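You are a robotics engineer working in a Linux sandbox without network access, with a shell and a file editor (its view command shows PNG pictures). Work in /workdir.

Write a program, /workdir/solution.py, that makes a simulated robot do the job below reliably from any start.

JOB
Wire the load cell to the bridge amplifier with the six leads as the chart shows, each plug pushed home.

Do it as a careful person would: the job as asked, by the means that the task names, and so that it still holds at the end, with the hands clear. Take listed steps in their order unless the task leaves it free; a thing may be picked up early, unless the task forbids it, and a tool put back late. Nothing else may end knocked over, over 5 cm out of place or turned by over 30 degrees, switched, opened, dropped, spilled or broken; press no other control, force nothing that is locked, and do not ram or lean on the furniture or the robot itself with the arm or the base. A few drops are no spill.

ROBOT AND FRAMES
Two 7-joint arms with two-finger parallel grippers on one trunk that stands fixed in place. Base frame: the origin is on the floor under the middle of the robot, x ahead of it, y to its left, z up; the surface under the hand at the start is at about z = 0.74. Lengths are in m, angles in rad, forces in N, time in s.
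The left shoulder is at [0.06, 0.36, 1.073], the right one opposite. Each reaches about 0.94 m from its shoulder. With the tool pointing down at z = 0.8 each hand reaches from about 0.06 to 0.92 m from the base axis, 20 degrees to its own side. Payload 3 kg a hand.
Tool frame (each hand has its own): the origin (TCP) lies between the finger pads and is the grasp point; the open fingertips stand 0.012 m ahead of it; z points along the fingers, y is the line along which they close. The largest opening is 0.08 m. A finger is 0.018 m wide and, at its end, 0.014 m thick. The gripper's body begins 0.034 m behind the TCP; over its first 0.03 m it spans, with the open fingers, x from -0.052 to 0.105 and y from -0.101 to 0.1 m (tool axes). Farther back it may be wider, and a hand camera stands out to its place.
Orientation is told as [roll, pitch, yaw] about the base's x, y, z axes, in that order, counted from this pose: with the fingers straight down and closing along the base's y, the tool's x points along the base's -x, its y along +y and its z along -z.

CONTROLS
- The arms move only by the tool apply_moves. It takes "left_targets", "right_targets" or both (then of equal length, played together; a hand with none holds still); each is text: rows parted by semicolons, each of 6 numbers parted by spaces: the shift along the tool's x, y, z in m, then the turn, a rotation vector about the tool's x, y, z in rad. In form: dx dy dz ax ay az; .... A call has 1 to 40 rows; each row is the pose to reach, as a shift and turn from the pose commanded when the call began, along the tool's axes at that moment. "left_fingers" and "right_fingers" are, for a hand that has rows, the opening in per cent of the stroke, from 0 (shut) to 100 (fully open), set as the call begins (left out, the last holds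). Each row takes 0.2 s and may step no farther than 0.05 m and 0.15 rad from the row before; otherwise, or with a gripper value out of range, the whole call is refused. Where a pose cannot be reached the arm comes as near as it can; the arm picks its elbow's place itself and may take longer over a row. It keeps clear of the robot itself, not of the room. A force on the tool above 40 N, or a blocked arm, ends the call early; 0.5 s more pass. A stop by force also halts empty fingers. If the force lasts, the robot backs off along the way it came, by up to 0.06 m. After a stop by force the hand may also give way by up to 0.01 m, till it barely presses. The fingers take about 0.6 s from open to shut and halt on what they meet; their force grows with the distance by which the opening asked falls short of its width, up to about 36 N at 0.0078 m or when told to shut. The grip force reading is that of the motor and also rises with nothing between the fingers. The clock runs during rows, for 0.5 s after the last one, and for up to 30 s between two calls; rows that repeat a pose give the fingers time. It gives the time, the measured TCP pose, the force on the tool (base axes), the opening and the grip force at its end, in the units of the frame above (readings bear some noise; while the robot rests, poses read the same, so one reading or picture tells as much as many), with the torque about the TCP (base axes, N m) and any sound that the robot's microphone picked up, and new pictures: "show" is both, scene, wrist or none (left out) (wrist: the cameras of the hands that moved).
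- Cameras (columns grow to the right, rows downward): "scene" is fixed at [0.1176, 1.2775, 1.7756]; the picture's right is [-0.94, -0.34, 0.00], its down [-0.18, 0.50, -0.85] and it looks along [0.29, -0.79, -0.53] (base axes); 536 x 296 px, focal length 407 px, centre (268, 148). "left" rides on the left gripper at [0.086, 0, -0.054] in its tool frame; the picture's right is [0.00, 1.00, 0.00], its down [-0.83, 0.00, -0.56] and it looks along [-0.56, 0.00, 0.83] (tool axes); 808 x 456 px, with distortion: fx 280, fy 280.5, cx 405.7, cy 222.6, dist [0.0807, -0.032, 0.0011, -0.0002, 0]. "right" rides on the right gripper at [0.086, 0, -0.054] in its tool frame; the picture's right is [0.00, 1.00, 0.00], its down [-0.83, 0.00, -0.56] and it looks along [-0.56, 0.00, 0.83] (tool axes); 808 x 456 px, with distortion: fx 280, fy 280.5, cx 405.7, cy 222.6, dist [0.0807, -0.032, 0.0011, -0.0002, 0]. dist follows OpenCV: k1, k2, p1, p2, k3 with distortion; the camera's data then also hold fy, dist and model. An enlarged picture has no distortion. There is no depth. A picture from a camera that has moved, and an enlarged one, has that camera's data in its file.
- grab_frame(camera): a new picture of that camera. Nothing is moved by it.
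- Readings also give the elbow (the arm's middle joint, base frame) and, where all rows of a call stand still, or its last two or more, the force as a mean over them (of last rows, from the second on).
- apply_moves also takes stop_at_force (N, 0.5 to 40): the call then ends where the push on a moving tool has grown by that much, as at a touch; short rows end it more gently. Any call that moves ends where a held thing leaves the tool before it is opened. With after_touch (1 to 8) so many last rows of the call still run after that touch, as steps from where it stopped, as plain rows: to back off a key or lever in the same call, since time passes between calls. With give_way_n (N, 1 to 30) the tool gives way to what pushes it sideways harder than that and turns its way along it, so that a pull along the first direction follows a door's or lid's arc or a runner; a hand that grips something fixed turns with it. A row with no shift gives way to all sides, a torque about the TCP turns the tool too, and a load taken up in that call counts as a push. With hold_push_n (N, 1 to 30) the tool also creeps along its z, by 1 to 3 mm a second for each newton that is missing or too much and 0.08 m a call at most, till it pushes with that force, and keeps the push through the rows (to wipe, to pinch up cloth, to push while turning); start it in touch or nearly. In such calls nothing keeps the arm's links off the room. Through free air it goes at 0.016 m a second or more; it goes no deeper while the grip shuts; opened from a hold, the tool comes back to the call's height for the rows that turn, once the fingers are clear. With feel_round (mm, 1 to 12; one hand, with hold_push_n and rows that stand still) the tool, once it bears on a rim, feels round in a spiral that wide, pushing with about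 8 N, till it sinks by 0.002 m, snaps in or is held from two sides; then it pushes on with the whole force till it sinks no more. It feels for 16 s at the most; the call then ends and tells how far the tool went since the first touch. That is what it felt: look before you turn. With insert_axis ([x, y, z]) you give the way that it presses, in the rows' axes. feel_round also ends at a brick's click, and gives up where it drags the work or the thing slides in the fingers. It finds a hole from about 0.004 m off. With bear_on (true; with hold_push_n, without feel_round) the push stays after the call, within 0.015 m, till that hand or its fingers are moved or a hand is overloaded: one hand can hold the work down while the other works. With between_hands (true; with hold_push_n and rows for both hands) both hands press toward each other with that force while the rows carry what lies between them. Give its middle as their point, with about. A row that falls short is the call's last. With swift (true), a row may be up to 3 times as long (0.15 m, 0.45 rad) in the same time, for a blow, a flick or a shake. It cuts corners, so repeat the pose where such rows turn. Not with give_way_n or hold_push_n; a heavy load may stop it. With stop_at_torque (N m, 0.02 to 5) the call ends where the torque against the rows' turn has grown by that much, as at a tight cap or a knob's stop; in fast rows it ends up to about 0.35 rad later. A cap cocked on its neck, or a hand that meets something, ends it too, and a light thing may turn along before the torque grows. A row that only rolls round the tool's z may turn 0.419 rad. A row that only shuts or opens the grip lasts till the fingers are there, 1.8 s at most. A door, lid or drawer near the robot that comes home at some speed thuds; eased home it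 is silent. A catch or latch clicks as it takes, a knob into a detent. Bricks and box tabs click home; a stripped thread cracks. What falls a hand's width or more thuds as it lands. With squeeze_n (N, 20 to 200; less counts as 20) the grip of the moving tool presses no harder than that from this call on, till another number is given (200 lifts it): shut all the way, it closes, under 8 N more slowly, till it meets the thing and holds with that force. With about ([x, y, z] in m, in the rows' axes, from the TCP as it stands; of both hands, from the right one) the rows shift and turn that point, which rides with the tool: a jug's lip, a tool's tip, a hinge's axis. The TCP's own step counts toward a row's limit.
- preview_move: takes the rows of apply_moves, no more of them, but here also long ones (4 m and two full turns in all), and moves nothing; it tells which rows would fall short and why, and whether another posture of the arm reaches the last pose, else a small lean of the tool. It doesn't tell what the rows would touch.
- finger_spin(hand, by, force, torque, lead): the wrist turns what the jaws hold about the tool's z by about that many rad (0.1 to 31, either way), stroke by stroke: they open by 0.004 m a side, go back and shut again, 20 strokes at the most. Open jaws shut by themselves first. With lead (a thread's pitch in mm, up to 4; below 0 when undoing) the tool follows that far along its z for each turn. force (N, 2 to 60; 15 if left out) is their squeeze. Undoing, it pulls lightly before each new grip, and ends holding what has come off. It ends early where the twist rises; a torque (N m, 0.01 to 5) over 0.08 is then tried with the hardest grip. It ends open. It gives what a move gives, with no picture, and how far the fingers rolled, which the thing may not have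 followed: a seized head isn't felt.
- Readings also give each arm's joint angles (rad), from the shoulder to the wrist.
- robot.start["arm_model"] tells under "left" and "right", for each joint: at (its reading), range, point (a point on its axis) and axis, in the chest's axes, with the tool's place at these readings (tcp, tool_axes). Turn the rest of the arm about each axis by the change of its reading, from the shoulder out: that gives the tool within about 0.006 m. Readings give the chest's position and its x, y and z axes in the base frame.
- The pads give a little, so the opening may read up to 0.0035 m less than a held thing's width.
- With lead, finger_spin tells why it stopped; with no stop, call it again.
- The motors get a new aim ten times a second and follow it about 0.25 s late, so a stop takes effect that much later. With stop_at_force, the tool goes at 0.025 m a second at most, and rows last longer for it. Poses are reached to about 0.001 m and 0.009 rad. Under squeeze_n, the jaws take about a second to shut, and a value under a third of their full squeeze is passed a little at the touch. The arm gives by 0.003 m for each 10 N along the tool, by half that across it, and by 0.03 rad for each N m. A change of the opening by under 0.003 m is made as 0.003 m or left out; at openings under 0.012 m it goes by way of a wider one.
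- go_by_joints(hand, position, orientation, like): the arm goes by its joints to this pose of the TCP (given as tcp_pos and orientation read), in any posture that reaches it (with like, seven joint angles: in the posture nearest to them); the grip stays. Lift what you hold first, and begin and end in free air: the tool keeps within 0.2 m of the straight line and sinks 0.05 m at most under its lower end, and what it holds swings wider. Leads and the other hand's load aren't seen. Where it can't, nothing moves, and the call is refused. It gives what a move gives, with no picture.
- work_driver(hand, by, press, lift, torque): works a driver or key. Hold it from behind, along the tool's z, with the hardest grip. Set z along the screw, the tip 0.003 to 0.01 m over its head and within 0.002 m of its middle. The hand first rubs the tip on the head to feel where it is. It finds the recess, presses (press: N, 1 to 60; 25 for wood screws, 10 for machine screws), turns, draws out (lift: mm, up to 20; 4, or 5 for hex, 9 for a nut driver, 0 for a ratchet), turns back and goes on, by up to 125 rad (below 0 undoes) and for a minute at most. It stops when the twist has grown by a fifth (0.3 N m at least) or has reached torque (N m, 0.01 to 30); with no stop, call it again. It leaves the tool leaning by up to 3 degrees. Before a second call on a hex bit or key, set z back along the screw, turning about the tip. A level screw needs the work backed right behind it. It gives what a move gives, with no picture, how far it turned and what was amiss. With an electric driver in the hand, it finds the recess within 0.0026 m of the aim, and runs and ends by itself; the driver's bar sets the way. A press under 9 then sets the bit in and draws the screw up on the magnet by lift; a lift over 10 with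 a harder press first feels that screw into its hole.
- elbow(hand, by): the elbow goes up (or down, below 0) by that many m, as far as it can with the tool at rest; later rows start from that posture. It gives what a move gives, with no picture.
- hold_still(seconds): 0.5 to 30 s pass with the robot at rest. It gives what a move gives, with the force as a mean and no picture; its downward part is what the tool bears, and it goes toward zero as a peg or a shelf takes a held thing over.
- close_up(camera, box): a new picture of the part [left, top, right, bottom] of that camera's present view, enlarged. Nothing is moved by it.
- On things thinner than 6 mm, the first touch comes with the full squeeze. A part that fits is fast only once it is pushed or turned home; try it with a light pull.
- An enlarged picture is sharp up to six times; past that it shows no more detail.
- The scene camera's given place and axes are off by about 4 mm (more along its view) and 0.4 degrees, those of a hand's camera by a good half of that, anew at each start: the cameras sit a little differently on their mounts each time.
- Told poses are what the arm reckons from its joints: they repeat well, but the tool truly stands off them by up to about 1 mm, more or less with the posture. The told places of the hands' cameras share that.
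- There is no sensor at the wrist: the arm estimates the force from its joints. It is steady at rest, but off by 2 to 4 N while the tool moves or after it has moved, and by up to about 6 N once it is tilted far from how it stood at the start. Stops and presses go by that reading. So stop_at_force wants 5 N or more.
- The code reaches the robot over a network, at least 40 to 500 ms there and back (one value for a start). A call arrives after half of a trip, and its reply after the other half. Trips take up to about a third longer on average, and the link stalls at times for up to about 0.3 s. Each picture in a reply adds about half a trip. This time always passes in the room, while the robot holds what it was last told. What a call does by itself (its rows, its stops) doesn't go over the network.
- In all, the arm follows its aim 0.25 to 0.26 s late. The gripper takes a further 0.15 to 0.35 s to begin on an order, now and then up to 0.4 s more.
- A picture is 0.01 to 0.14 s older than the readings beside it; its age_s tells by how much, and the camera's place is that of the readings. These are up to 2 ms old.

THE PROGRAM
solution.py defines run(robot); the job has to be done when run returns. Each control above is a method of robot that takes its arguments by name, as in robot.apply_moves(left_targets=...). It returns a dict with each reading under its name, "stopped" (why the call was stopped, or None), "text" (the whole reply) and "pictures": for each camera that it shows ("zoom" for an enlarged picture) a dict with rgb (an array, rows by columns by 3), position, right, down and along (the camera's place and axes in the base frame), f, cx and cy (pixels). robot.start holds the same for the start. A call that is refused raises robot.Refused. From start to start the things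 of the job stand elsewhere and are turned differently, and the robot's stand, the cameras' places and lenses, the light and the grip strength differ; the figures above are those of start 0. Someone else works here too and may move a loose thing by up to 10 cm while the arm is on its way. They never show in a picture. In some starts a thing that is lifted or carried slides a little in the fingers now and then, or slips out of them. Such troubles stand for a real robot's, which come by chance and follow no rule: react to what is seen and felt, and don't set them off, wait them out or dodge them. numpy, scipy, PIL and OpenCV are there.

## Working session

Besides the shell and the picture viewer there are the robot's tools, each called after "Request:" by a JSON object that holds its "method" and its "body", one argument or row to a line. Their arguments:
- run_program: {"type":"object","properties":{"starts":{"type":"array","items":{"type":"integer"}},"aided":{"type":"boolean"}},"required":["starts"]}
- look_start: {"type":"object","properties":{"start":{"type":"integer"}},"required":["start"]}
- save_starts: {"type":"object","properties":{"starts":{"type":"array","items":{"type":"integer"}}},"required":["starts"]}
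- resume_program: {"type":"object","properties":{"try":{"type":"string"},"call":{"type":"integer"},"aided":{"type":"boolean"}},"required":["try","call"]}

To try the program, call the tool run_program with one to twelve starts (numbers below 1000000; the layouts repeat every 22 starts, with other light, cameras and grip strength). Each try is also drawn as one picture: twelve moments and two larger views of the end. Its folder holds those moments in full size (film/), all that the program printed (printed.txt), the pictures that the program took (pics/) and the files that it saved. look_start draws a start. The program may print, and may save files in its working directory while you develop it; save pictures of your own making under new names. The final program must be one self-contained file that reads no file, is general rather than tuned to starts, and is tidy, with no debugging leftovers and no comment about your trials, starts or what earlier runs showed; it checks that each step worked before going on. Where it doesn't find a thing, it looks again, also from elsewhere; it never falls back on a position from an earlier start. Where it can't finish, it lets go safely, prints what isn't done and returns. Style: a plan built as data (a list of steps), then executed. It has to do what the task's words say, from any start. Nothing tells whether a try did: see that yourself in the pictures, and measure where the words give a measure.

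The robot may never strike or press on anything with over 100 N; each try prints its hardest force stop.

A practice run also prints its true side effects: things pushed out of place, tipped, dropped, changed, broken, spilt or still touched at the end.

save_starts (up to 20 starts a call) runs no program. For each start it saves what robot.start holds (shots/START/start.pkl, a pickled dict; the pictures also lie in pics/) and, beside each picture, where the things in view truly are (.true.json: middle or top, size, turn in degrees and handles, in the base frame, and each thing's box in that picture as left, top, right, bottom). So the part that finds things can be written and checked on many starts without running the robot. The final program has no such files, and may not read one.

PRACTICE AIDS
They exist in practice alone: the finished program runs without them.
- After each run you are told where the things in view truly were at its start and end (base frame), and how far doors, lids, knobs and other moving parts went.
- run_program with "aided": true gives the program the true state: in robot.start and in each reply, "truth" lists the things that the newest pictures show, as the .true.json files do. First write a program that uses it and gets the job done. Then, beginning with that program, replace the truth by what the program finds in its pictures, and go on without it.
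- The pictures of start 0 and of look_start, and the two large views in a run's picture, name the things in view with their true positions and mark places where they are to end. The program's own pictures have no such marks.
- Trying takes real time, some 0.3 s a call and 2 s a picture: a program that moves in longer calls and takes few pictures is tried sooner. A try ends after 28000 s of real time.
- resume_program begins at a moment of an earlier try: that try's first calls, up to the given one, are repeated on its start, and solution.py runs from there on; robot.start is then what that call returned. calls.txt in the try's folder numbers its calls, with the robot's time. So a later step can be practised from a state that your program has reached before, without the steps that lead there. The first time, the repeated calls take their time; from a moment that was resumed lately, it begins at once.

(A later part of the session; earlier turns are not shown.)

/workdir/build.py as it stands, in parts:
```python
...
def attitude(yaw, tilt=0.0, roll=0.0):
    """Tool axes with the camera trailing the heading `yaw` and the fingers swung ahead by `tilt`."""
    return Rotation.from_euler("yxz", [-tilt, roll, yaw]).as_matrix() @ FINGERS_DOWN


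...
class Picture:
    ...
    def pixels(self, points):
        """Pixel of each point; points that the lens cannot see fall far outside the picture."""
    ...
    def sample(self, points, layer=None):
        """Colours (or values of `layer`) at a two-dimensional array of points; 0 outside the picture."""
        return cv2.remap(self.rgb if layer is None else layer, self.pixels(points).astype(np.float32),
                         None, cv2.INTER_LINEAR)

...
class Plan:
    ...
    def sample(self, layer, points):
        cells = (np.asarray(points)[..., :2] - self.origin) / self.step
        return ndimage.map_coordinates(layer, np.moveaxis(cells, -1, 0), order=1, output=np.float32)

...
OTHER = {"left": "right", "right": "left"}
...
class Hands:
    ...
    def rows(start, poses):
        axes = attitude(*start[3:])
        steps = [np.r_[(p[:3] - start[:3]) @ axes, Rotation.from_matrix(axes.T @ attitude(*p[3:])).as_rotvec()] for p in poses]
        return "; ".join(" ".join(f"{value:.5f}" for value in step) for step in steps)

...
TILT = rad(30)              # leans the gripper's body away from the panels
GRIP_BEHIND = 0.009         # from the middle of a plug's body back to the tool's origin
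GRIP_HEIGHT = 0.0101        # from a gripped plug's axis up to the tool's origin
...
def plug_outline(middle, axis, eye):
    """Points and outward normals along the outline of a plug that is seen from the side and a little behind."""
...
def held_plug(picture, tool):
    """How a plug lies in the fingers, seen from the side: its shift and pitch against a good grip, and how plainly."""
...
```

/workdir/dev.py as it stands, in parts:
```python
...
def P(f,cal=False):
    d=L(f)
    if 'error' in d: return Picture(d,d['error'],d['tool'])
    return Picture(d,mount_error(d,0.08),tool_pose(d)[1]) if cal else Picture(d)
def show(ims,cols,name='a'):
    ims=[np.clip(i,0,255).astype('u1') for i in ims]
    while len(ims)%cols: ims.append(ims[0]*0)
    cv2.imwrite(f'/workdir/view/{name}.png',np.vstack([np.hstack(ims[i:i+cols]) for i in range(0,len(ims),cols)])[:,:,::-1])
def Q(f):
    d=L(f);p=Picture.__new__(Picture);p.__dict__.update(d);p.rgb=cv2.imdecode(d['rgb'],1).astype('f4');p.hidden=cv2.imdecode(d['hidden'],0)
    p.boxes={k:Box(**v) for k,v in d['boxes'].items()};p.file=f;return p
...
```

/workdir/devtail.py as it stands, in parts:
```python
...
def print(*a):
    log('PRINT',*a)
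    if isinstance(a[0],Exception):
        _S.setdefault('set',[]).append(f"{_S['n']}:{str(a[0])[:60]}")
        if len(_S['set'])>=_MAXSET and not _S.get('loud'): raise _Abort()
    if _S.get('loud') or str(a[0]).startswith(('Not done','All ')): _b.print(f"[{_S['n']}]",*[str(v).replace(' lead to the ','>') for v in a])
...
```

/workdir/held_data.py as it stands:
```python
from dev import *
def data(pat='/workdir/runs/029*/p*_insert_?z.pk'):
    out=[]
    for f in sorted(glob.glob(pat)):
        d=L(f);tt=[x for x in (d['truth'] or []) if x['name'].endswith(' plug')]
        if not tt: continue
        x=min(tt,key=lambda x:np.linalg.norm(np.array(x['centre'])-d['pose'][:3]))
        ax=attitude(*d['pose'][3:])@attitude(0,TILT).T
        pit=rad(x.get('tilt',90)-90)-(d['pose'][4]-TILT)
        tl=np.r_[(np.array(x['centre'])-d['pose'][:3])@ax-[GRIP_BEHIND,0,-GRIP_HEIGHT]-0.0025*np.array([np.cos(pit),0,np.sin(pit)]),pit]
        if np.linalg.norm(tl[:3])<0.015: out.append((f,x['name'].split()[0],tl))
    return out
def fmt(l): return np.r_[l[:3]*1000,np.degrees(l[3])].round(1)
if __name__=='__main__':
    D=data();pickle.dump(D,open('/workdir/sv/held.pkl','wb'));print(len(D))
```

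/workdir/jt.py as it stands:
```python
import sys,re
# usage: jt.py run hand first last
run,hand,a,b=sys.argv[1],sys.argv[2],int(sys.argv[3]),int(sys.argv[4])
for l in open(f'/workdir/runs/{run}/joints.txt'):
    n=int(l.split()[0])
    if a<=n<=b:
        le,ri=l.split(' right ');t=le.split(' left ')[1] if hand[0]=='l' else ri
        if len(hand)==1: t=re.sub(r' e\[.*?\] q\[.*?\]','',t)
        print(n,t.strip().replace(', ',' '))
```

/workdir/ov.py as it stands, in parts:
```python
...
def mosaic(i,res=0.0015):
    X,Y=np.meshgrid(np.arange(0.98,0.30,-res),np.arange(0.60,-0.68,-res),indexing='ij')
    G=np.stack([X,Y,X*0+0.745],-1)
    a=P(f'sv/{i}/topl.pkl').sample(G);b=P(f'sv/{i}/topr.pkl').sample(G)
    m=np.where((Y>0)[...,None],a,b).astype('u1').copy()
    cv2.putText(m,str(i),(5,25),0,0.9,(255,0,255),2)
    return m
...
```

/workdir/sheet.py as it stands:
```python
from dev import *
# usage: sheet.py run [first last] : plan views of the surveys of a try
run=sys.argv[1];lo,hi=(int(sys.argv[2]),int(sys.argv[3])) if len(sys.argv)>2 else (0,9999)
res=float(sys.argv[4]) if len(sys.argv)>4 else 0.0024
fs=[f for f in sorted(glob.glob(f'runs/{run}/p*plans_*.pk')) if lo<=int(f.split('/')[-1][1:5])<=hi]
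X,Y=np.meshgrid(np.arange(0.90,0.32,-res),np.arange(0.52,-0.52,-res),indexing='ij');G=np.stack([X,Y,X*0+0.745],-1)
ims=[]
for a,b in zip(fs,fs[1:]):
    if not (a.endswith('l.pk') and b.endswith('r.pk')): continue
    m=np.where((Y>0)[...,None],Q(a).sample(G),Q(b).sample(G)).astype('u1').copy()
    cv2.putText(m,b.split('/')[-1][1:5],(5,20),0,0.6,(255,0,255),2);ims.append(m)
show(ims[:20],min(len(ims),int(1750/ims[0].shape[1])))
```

View /workdir/view/a.png

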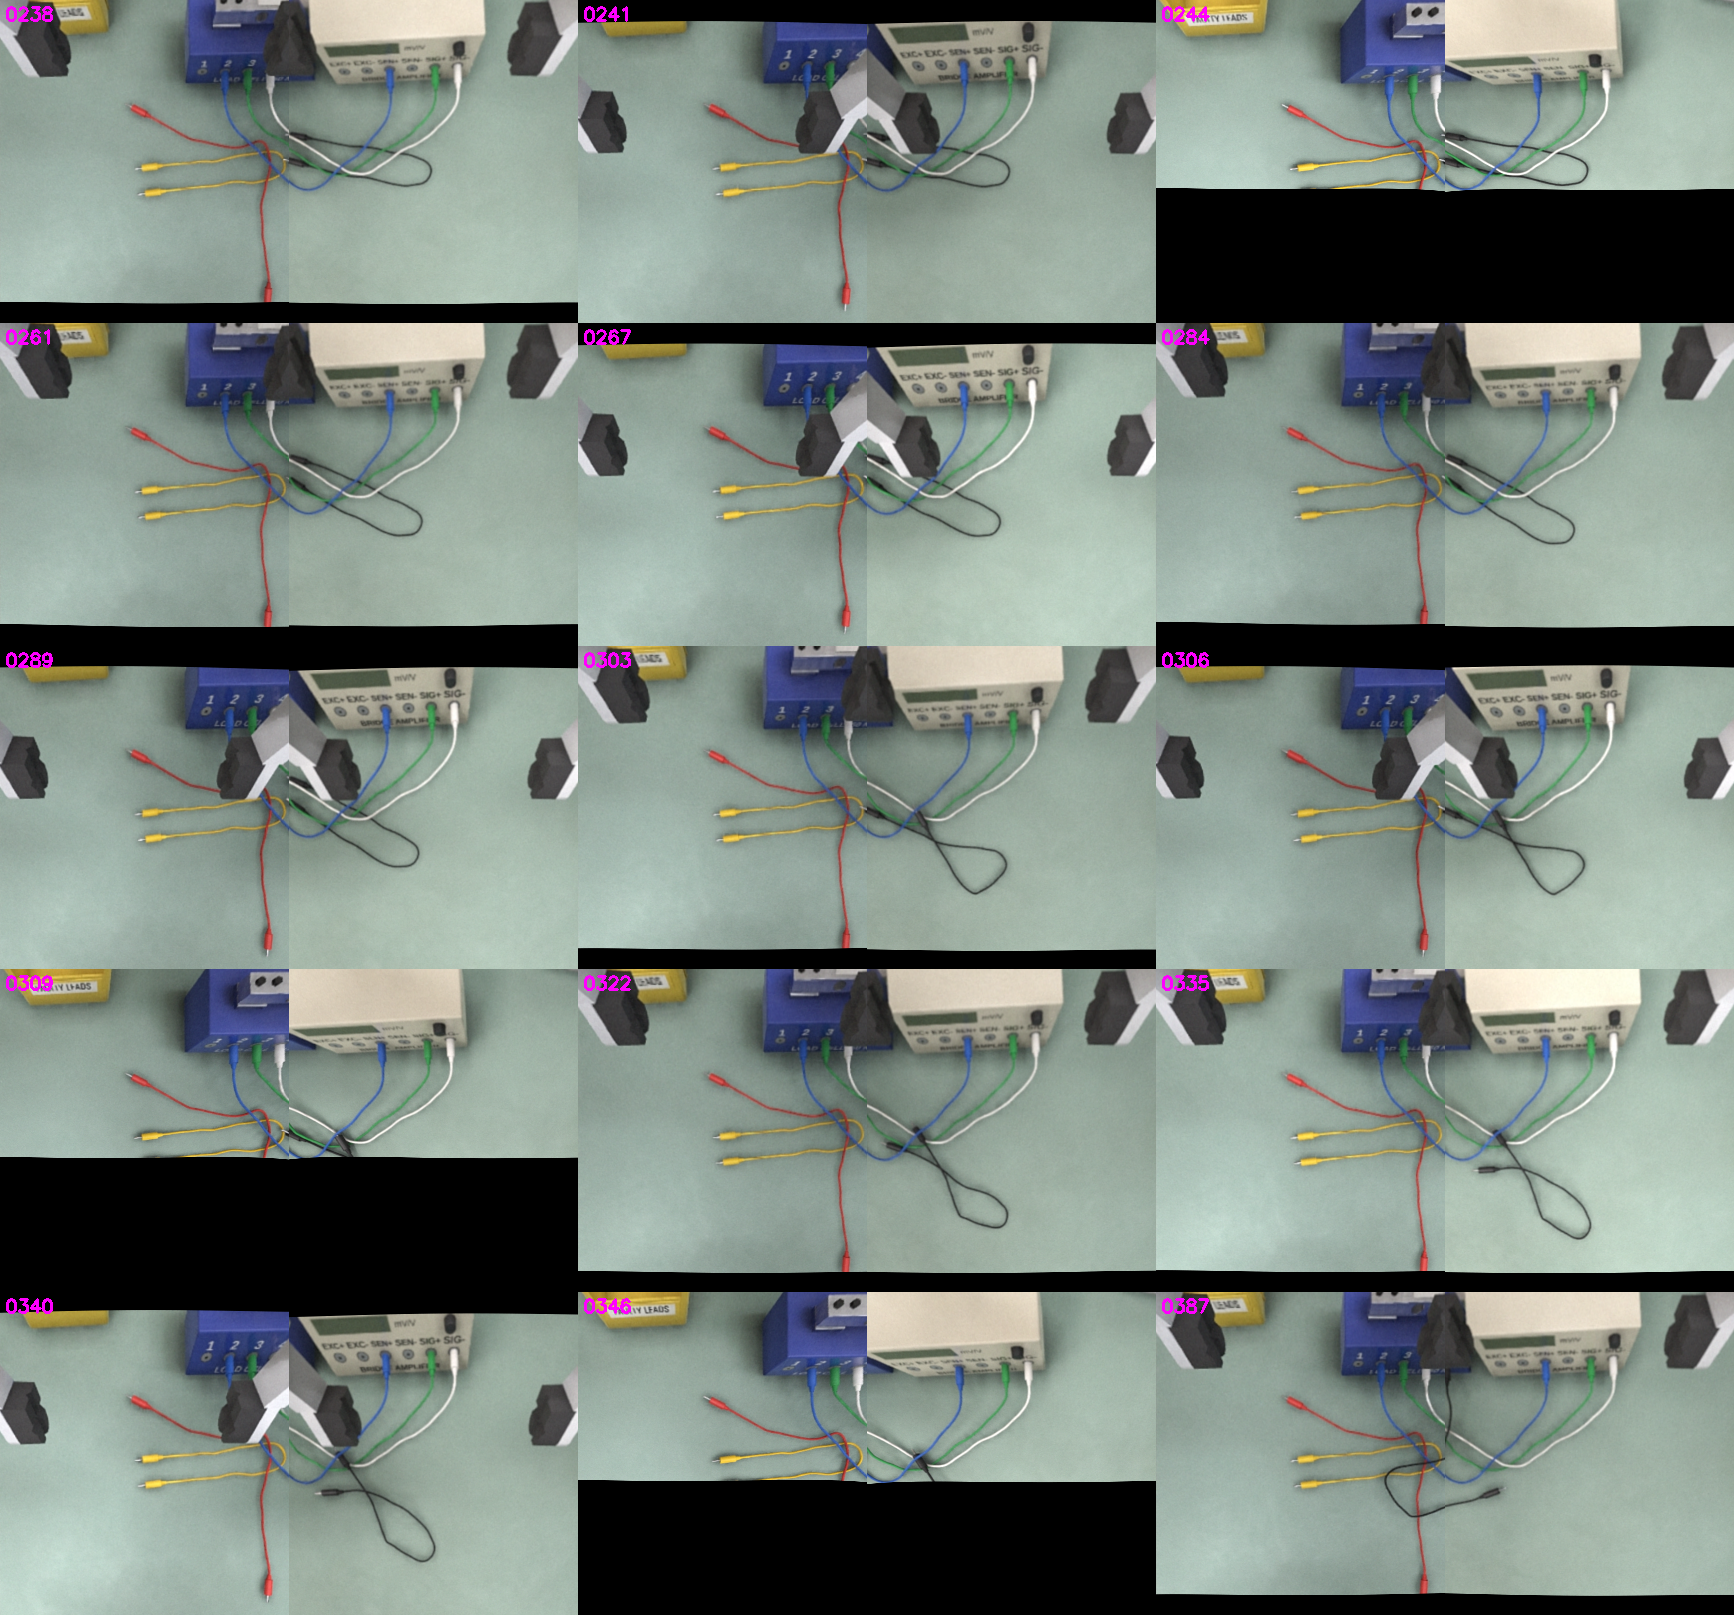

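```bash
cd /workdir && cat ov.py; cat > ov3.py <<'E'
from dev import *
res=0.0024
X,Y=np.meshgrid(np.arange(0.92,0.36,-res),np.arange(0.56,-0.50,-res),indexing='ij');G=np.stack([X,Y,X*0+0.745],-1)
ims=[]
for i in range(22):
    a,b=P(f'sv/{i}/topl.pkl'),P(f'sv/{i}/topr.pkl')
    m=np.where((Y>0)[...,None],a.sample(G),b.sample(G)).astype('u1').copy()
    for x in (0.5,0.6): cv2.line(m,(0,int((0.92-x)/res)),(12,int((0.92-x)/res)),(255,0,255),1)
    cv2.putText(m,str(i),(5,20),0,0.6,(255,0,255),2);ims.append(m)
show(ims,4)
E
python ov3.py
```

```text
from dev import *
def mosaic(i,res=0.0015):
    X,Y=np.meshgrid(np.arange(0.98,0.30,-res),np.arange(0.60,-0.68,-res),indexing='ij')
    G=np.stack([X,Y,X*0+0.745],-1)
    a=P(f'sv/{i}/topl.pkl').sample(G);b=P(f'sv/{i}/topr.pkl').sample(G)
    m=np.where((Y>0)[...,None],a,b).astype('u1').copy()
    cv2.putText(m,str(i),(5,25),0,0.9,(255,0,255),2)
    return m
ids=list(map(int,sys.argv[2:]))
show([mosaic(i) for i in ids],2,sys.argv[1])
```

View /workdir/view/a.png

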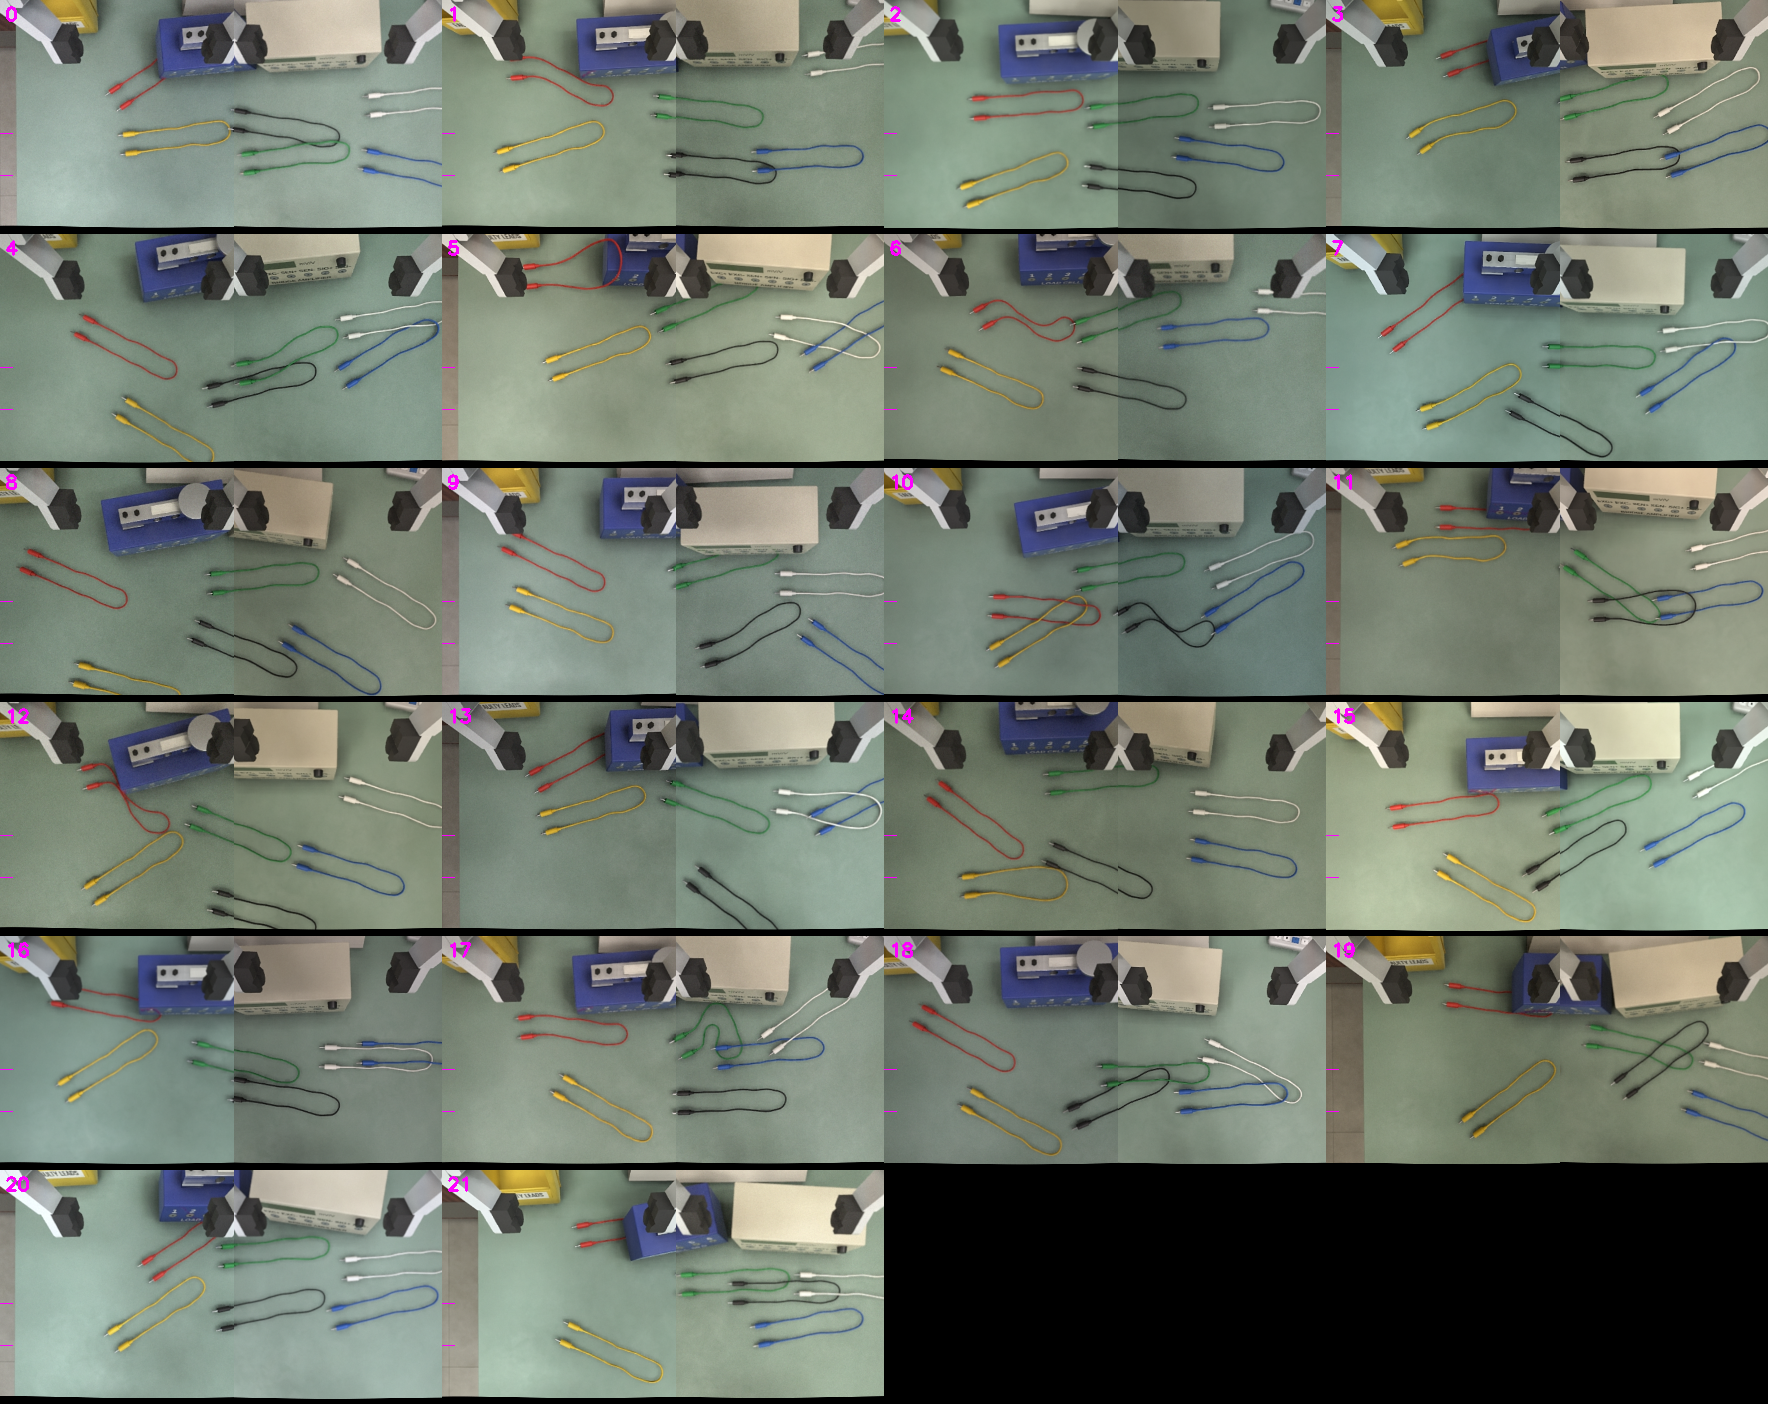

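```bash
cd /workdir
grep -v "push\|untwist" runs/047_start3/log.txt | cut -c1-200; python sheet.py 047_start3 0 260 0.0024; python jt.py 047_start3 r 196 205; ls runs/047_start3/*.pk | grep "aim\|lie" | xargs -n1 basename | tr '\n' ' '
```

```text
[15 14s] draw out [<red 0.748,0.253 107d s0.66>, <red 0.791,0.270 106d s0.65>] <left 0.748,0.253 -73d/0 cost 1.00 tail 0.00 back> [ 0.4169  0.4603  0.7732 -1.2667  0.      0.    ] [0.09   0.0196 0.006
[25 55s] drawn True [-0.0007 -0.0021  0.0012  0.0007 -0.003  -0.005 ] [ 1.4 -1.2  1.8] [10.   2.2 -1.7]
[45 83s] draw out [<green 0.686,-0.019 108d s0.73>, <green 0.642,-0.031 107d s0.71>] <left 0.642,-0.031 -73d/0 cost 1.00 tail 0.00 back> [ 0.4052  0.2931  0.7732 -1.2667  0.      0.    ] [-0.0142  0.0
[55 124s] drawn True [-0.001  -0.0009 -0.0005  0.0067 -0.002  -0.002 ] [ 0.8 -1.1  1.3] [-9.5 -2.8  2. ]
[77 158s] green [<green 0.405,0.290 109d s0.80>, <green 0.704,0.024 -1d s0.48>]
[77 158s] direct amplifier <right 0.696,0.025 -1d/30 cost 0.51 tail 0.00 > 
[79 162s] PRINT the green lead is not where it was seen
[83 170s] inspect 0 0 0 0
[86 174s] green [<green 0.404,0.290 109d s0.79>, <green 0.712,0.024 -5d s0.69>]
[86 174s] direct cell <right 0.407,0.282 109d/30 cost 0.91 tail 0.00 > 
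[91 185s] landing <green 0.500,0.108 -75d s0.06>
[98 222s] lie [ 0.1 -0.   1.1  0.5] 0.7142
[116 251s] green [<green 0.516,0.081 -59d s0.76>]
[116 251s] direct amplifier <right 0.511,0.089 -59d/30 cost 0.85 tail 0.00 > 
[126 273s] lie [-1.7  0.   1.2 -0. ] 0.686
[151 318s] white [<white 0.612,-0.275 117d s0.82>, <white 0.652,-0.261 117d s0.58>]
[151 318s] relocate <right 0.612,-0.275 -63d/0 cost 1.03 tail 0.00 back>
[156 327s] landing <white 0.428,-0.192 40d s0.06>
[165 355s] white [<white 0.681,-0.203 46d s0.81>, <white 0.430,-0.209 37d s0.80>]
[165 355s] direct amplifier <right 0.675,-0.210 26d/30 cost 0.70 tail 0.00 > 
[170 365s] landing <white 0.452,-0.204 75d s0.05>
[177 400s] lie [0.8 0.  1.1 0.5] 0.6541
[195 429s] white [<white 0.595,-0.186 -51d s0.86>]
[195 429s] relocate <right 0.560,-0.372 -2d/10 cost 3.09 tail 0.32 back>
[200 438s] landing <white 0.452,-0.204 75d s0.06>
[201 444s]    ! stopped in row 3 (right hand): the force on the tool changed by as much as was asked; the commanded pose now lies on the row's line, as far along as the tool got []
[205 449s] PRINT the white lead did not come up freely
[211 460s] inspect 3 3 3 0
[214 463s] white [<white 0.600,-0.187 -28d s0.89>]
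[214 463s] direct cell <left 0.592,-0.183 -28d/30 cost 1.81 tail 0.00 > 
[224 483s] lie [ -0.8  -0.    4.5 -15.9] 0.556
[226 486s] lie [  0.6  -0.    4.6 -15.9] 0.5515
[226 486s] trouble the plug does not show in the fingers
[226 486s] landing <white 0.572,0.012 75d s0.05>
[231 500s] PRINT the plug does not show in the fingers
[237 516s] inspect 3 3 3 0
[240 519s] white [<white 0.574,0.015 49d s0.81>]
[240 519s] direct cell <right 0.568,0.008 49d/30 cost 0.00 tail 0.00 > 
[247 532s] box cell [0.0016 0.0011 0.0007] 0.0975
[250 538s] lie [ -6.7   0.    3.6 -11.8] 0.5428
[252 540s] lie [ -6.7   0.    3.4 -11.8] 0.5219
[252 540s] trouble the plug does not show in the fingers
[252 540s] landing <white 0.452,-0.204 75d s0.05>
[257 562s] PRINT the plug does not show in the fingers
[257 562s] real 1125.5294 cpu 20.9363
196 [0.5755 -0.3726 0.8795] [0.002 -0.173 -0.04] f[-0.7 -0.5 2.4] w0.0158
198 [0.5603 -0.3685 0.7658] [-0.005 -0.178 -0.033] f[0.7 -0.2 0.9] w0.0158
199 [0.5602 -0.3685 0.7553] [0.003 -0.176 -0.037] f[0.6 -0.6 1.1] w0.0158
200 [0.5601 -0.3687 0.7553] [0.003 -0.176 -0.037] f[0.6 -0.6 1.1] w0.0021
201 [0.5624 -0.3671 0.8622] [0.003 -0.176 -0.035] f[5.2 1.4 -1.7] w0.0019
202 [0.5579 -0.3701 0.7678] [0.001 -0.178 -0.043] f[-0.6 0.5 1.4] w0.0019
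203 [0.5579 -0.3701 0.7567] [0.003 -0.176 -0.043] f[-0.9 0.7 1.7] w0.0019
204 [0.5578 -0.3702 0.7568] [0.003 -0.176 -0.043] f[-0.9 0.8 1.5] w0.0199
205 [0.5576 -0.3704 0.7972] [0.003 -0.176 -0.043] f[0.2 0.1 1.7] w0.0199
p0017_aim_lz.pk p0047_aim_lz.pk p0079_aim_rz.pk p0088_aim_rz.pk p0098_lie_lz.pk p0118_aim_rz.pk p0126_lie_lz.pk p0153_aim_rz.pk p0167_aim_rz.pk p0177_lie_lz.pk p0197_aim_rz.pk p0216_aim_lz.pk p0224_lie_rz.pk p0226_lie_rz.pk p0242_aim_rz.pk p0250_lie_lz.pk p0252_lie_lz.pk 
```

View /workdir/view/a.png

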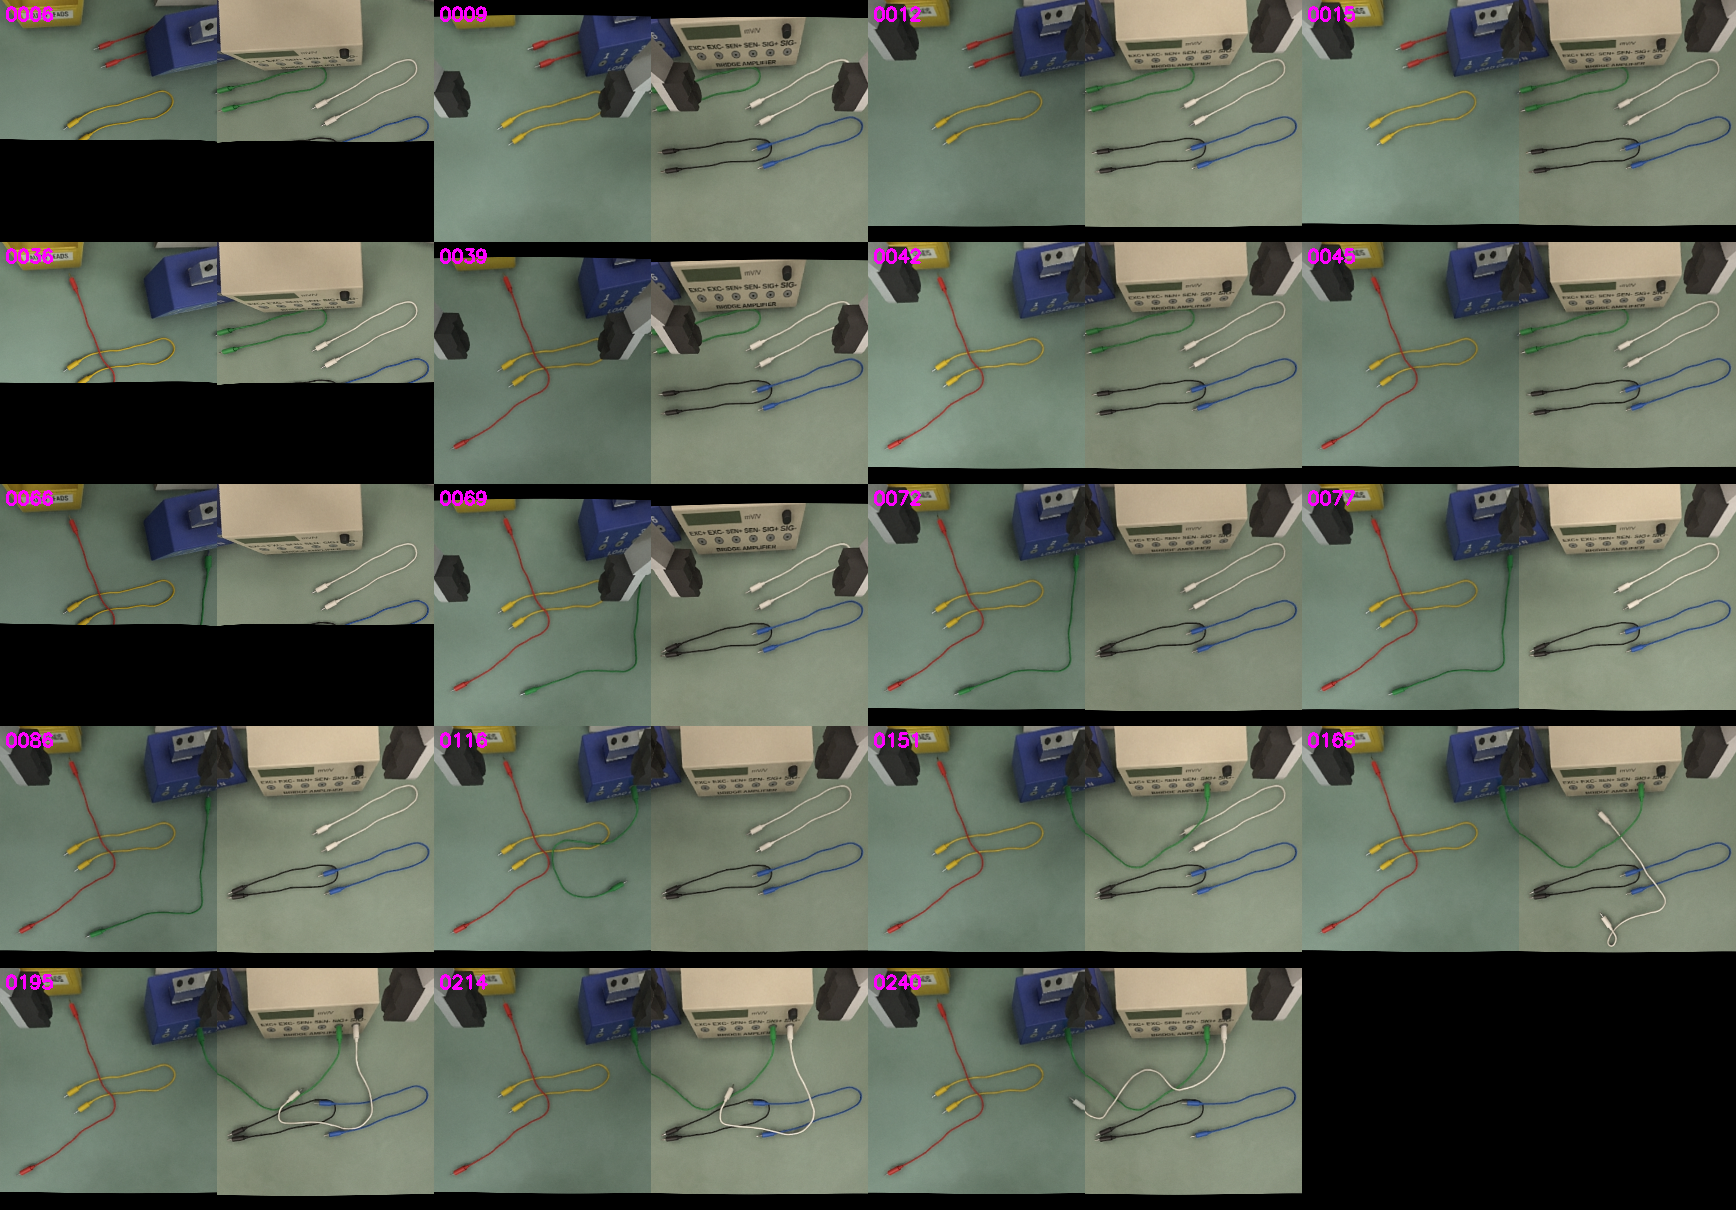

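```bash
cd /workdir && cat hview.py hlist.py hside.py; cat > hv2.py <<'E'
from dev import *
ims=[]
for f in sys.argv[1:]:
    p=Q(f);im=p.rgb.astype('u1').copy()
    if '_lie_' in f:
        from bt import rows
        R=rows(f.split('/')[-2]);n=int(f.split('/')[-1][1:5]);tool=R[max(k for k in R if k<n)][OTHER[p.hand]]['pose']
        lie,s=held_plug(p,tool);print(f,(lie[:3]*1000).round(1),np.degrees(lie[3]).round(1),s)
        ahead,_,up=level=attitude(0,TILT)@attitude(*tool[3:]).T
        mid=tool[:3]+GRIP_BEHIND*ahead-GRIP_HEIGHT*up+lie[:3]@level
        pts,_=plug_outline(mid,np.cos(lie[3])*ahead+np.sin(lie[3])*up,p.position)
        for x,y in p.pixels(pts): cv2.circle(im,(int(x),int(y)),1,(255,0,255),-1)
        t=[x for x in p.truth or [] if x['name'].endswith('plug')]
        if t:
            x=min(t,key=lambda x:np.linalg.norm(np.array(x['centre'])-mid));print('   true',(level@(np.array(x['centre'])-mid)*1000).round(1),x.get('tilt'))
    ims.append(cv2.resize(im,(560,400)))
show(ims,3)
E
python hv2.py runs/047_start3/p0{216_aim_lz,224_lie_rz,226_lie_rz,242_aim_rz,250_lie_lz,079_aim_rz}.pk
```

```text
from held_data import *
def overlay(p,tool,opening):
    p.hidden[:]=0;l,sc=held_plug(p,tool)
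    ax=attitude(*tool[3:]);lv=attitude(0,TILT)@ax.T
    m=tool[:3]+(l[:3]+[GRIP_BEHIND,0,-GRIP_HEIGHT])@lv;a=np.cos(l[3])*lv[0]+np.sin(l[3])*lv[2]
    im=(p.rgb*1.4).clip(0,255).astype('u1').copy()
    side=np.sign((p.position-tool[:3])@ax[:,1])*ax[:,1]
    tip=tool[:3]+FINGERTIP@np.array([ax[:,0],side,ax[:,2]])
    for u in p.pixels(np.r_[plug_outline(m,a,p.position)[0],np.linspace(tip[:-1],tip[1:],5).reshape(-1,3)]): cv2.circle(im,tuple(u.round().astype(int)),3,(255,0,255),-1)
    im=cv2.resize(im[::-1,::-1],(600,338));cv2.putText(im,f"{fmt(l)} {sc:.2f}",(5,20),0,0.6,(255,255,0),2);return im
if __name__=='__main__':
    S=L('/workdir/sv/side.pkl');ims=[]
    for k in sys.argv[1:]:
        f,s,c,tl=[x for x in S if k in x[0]][0];d=L(f);ims.append(overlay(Q(s),d['pose'],d['opening']))
    show(ims,2)
from held_data import *
import re
D=data('/workdir/runs/041*/p*_lie_?z.pk')
print(len(D))
out=[]
for f,c,tl in D:
    n=int(f.split('/')[-1][1:5]);side=glob.glob(f.rsplit('/',1)[0]+f'/p{n-1:04d}_lie_?z.pk')
    l=[l for l in open(f.rsplit('/',1)[0]+'/log.txt') if l.startswith(f'[{n} ') and ' lie ' in l]
    if side and l:
        out.append((f,side[0],c,tl))
        e=np.array([float(x) for x in re.search(r'lie \[(.*?)\]',l[0]).group(1).split()])
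        if abs(e[3]-np.degrees(tl[3]))>2 or abs(tl[3])>rad(2.5): print(f.split('/')[-2][4:],n,c,fmt(tl),e,l[0].split()[-1])
pickle.dump(out,open('/workdir/sv/side.pkl','wb'));print(len(out))
ims=[cv2.resize(Q(s).rgb,(330,230)) for f,s,c,tl in out[::4][:16]]
print(Q(out[0][1]).rgb.shape)
show(ims,4)
from held_data import *
S=L(sys.argv[1] if len(sys.argv)>1 else '/workdir/sv/side.pkl');E=[];t=time.time();bad=[]
for f,s,c,tl in S:
    d=L(f);p=Q(s);p0=p.position.copy();p.hidden[:]=0
    l,sc=held_plug(p,d['pose']);e=fmt(l-tl);E.append(np.r_[e,e[2]+0.029*rad(e[3])*1000,sc])
    off=((p0-p.position)@attitude(*d['pose'][3:])*1000).round(1)
    if abs(E[-1][4])>1.2 or abs(e[0])>1.5 or sc<0.6 or abs(e[3])>1.5: print(f.split('/')[-2][4:],f[-14:-10],c,fmt(tl),fmt(l),round(sc,2),off)
E=np.array(E);print(E.mean(0),E.std(0),E[:,-1].min(),(time.time()-t)/len(S))
runs/047_start3/p0224_lie_rz.pk [-0.7 -0.   4.5] -15.9 0.5517915
   true [ 3.1 -0.3 -0.9] 73
runs/047_start3/p0226_lie_rz.pk [ 0.6 -0.   4.6] -15.9 0.55519515
   true [ 1.9 -0.2 -0.8] 73
runs/047_start3/p0250_lie_lz.pk [-6.7 -0.   3.5] -12.0 0.5421356
   true [ 2.2  0.1 -1.5] 78
```

View /workdir/view/a.png

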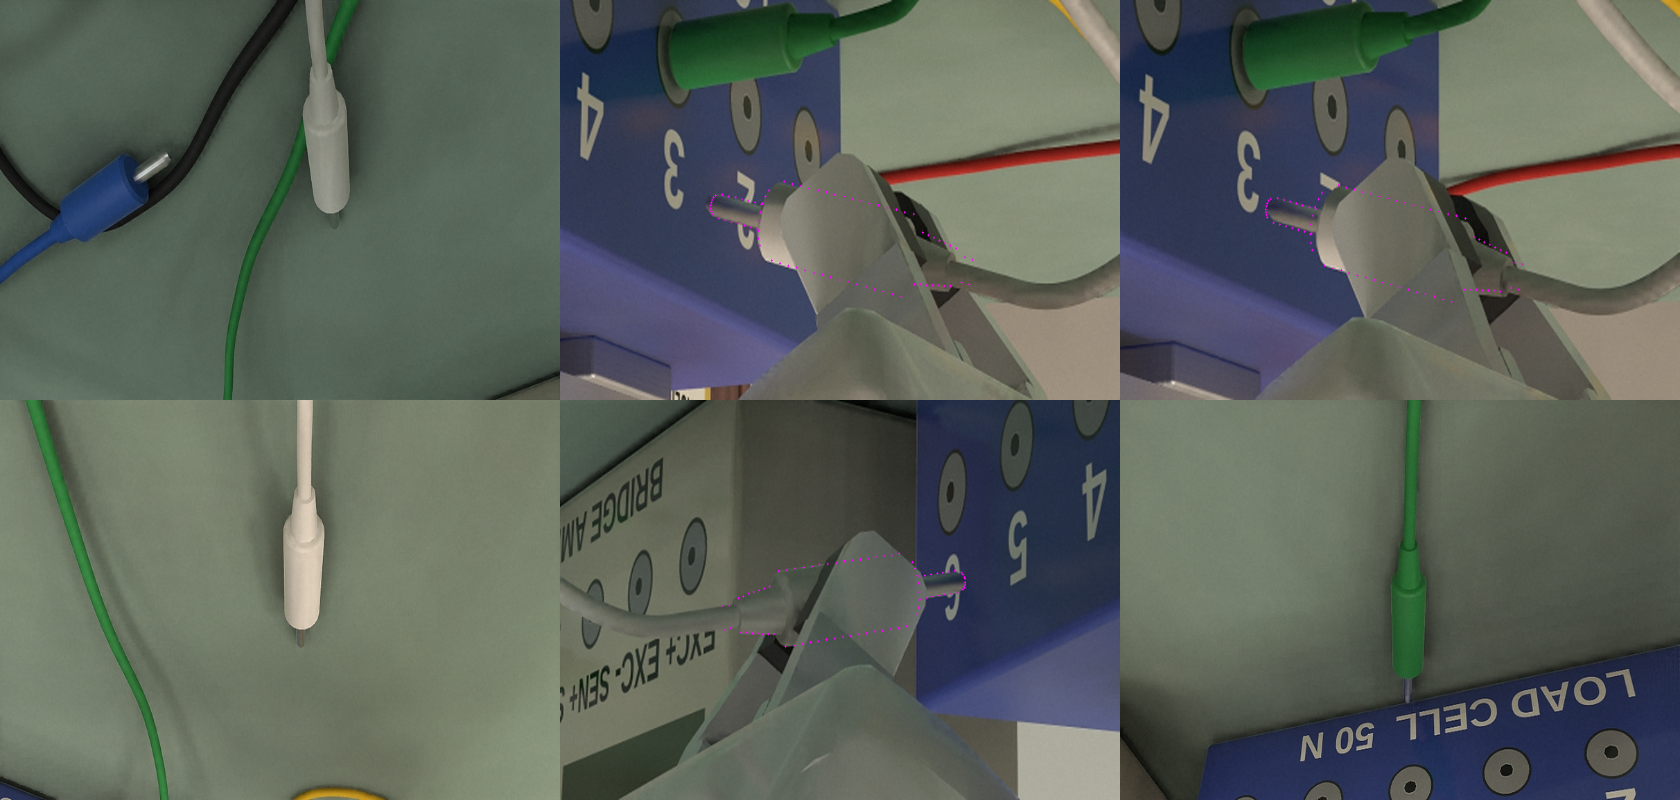

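```bash
cd /workdir && grep -v "push\|untwist" runs/047_start5/log.txt | head -22 | cut -c1-250; python jt.py 047_start5 r 20 30; python jt.py 047_start5 l 16 30;  python sheet.py 047_start5 0 110 0.0024; python - <<'E'
import pickle
print(pickle.load(open('/workdir/shots/0/start.pkl','rb'))['arm_model']['right']['range'])
E
```

```text
[15 15s] draw out [<red 0.795,0.346 100d s0.65>, <red 0.842,0.351 99d s0.64>] <left 0.794,0.270 -96d/10 cost 2.28 tail 0.08 back> [ 0.4359  0.4599  0.7746 -1.6713  0.1745  0.    ] [0.0519 0.1029 0.006 ] [0.016861490779198185, -0.02373398154384121]
[24 38s]    ! stopped in row 6 (right hand): the force on the tool passed its limit at 40 N (the readings are from after the stop); the commanded pose is now the measured one []
[24 38s] drawn False [ 0.3578 -0.1894  0.0003 -0.0007 -0.0005  0.    ] [-1.6 -0.5  2.3] [ 1.5 -1.8 -1.6]
[41 64s] PRINT the red lead still runs under the cell
[46 74s] inspect 0 0 0 0
[49 77s] draw out [<red 0.787,0.347 99d s0.67>, <red 0.839,0.351 98d s0.64>] <left 0.786,0.255 -102d/10 cost 2.34 tail 0.09 back> [ 0.4337  0.4596  0.7746 -1.7866  0.1745  0.    ] [0.0444 0.103  0.006 ] [0.017005127387635932, -0.023613341370467777]
[59 121s] drawn True [-0.0004 -0.0011 -0.0001  0.0013 -0.0065 -0.002 ] [ 0.9 -1.2  0.9] [-10.5  -5.2  -2.5]
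[65 139s]    ! None ['heard: thud']
[88 165s] draw out [<green 0.696,0.018 117d s0.73>, <green 0.739,0.037 118d s0.70>] <left 0.696,0.018 -63d/25 cost 1.00 tail 0.00 back> [ 0.4417  0.3339  0.7759 -1.1072  0.4363  0.    ] [0.0039 0.07   0.006 ] [0.1534059900248015]
[98 207s] drawn True [-0.0013 -0.0015  0.0004  0.0018 -0.0013 -0.0009] [-2.7 -2.2  0.8] [-7.6 -0.8  0.3]
[108 233s] box amplifier [-0.0003  0.0004 -0.002 ] 0.0184
[126 252s] green [<green 0.441,0.329 120d s0.80>, <green 0.756,0.085 31d s0.45>]
[126 252s] direct cell <left 0.445,0.321 100d/30 cost 1.59 tail 0.00 > 
[131 265s] landing <green 0.548,0.132 -75d s0.06>
[138 302s] lie [ 0.9 -0.  -0.3  0.7] 0.7547
[165 353s] green [<green 0.572,0.111 -57d s0.77>]
[165 353s] direct amplifier <right 0.567,0.119 -57d/30 cost 0.75 tail 0.00 > 
[175 376s] lie [-4.3  0.   0.9  0.7] 0.7028
[198 416s] white [<white 0.675,-0.247 78d s0.77>, <white 0.721,-0.265 83d s0.69>]
[198 416s] relocate <right 0.712,-0.345 80d/10 cost 1.90 tail 0.08 >
[203 427s] landing <white 0.536,-0.192 75d s0.06>
[213 460s] white [<white 0.669,-0.246 80d s0.79>, <white 0.566,-0.173 53d s0.76>]
20 [0.5201 -0.4695 1.0993] [0.004 -0.002 0.001] f[0.0 0.2 -0.8] w0.0159
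21 [0.5202 -0.4694 1.0993] [0.004 -0.002 0.001] f[1.0 0.2 -0.8] w0.0159
22 [0.8093 0.0698 0.8954] [-0.009 -0.789 0.159] f[2.0 -0.8 -0.8] w0.0
23 [0.8101 0.0715 0.8474] [0.005 -0.787 0.15] f[1.4 -2.0 -2.1] w0.0
24 [0.8165 0.0707 0.8476] [0.002 -0.786 0.152] f[1.5 -1.8 -1.6] w0.0
25 [0.8109 0.0707 0.8471] [0.002 -0.786 0.152] f[1.6 -2.4 -1.2] w0.0
26 [0.5202 -0.4695 1.1015] [0.003 0.0 0.003] f[-1.2 -0.7 -0.4] w0.0
27 [0.5202 -0.4695 1.1014] [0.003 0.002 0.003] f[-0.4 -0.8 -1.0] w0.0
28 [0.5202 -0.4695 1.1014] [0.003 0.002 0.003] f[-0.5 -0.8 -1.0] w0.0
29 [0.5203 -0.4695 1.1014] [0.003 0.002 0.003] f[-0.4 -0.8 -1.0] w0.0
30 [0.6212 -0.1711 0.9148] [-0.004 -0.433 -0.003] f[0.6 -2.3 -1.9] w0.0799
16 [0.7927 0.2545 0.88] [0.0 -0.169 -1.675] f[-0.3 -1.8 1.1] w0.0163
18 [0.7973 0.2691 0.7667] [0.002 -0.174 -1.672] f[-0.1 -0.3 1.1] w0.0163
19 [0.7977 0.2694 0.7539] [0.0 -0.176 -1.672] f[-1.2 -0.4 1.6] w0.0163
20 [0.7978 0.2694 0.7542] [0.0 -0.174 -1.672] f[-1.1 -0.3 1.6] w0.0019
21 [0.7941 0.2706 0.774] [0.0 -0.176 -1.672] f[-0.1 0.7 1.0] w0.0019
22 [0.7937 0.2707 0.775] [0.0 -0.174 -1.672] f[-1.2 -1.1 2.0] w0.0019
23 [0.7937 0.2706 0.7749] [0.0 -0.174 -1.672] f[-1.1 -1.0 1.9] w0.0019
24 [0.7937 0.2705 0.7749] [0.0 -0.174 -1.672] f[-1.6 -0.5 2.3] w0.0019
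25 [0.7937 0.2705 0.7749] [0.0 -0.174 -1.672] f[-1.6 -0.4 2.3] w0.0019
26 [0.7944 0.2704 0.7751] [0.002 -0.174 -1.672] f[-0.5 -1.0 1.6] w0.0019
27 [0.7933 0.2706 0.7564] [0.0 -0.174 -1.672] f[-0.8 -0.4 1.2] w0.0019
28 [0.7933 0.2706 0.7563] [0.0 -0.174 -1.672] f[-0.9 -0.4 1.1] w0.02
29 [0.7937 0.27 0.7965] [0.002 -0.174 -1.672] f[-0.8 -0.9 0.3] w0.02
30 [0.6212 0.1708 0.917] [0.002 -0.436 0.0] f[-1.8 -0.5 -0.5] w0.0795
[[-2.86234, 2.86234], [-1.72788, 1.72788], [-2.86234, 2.86234], [0.10472, 3.03687], [-2.86234, 2.86234], [-0.57596, 3.12414], [-3.64774, 2.07694]]
```

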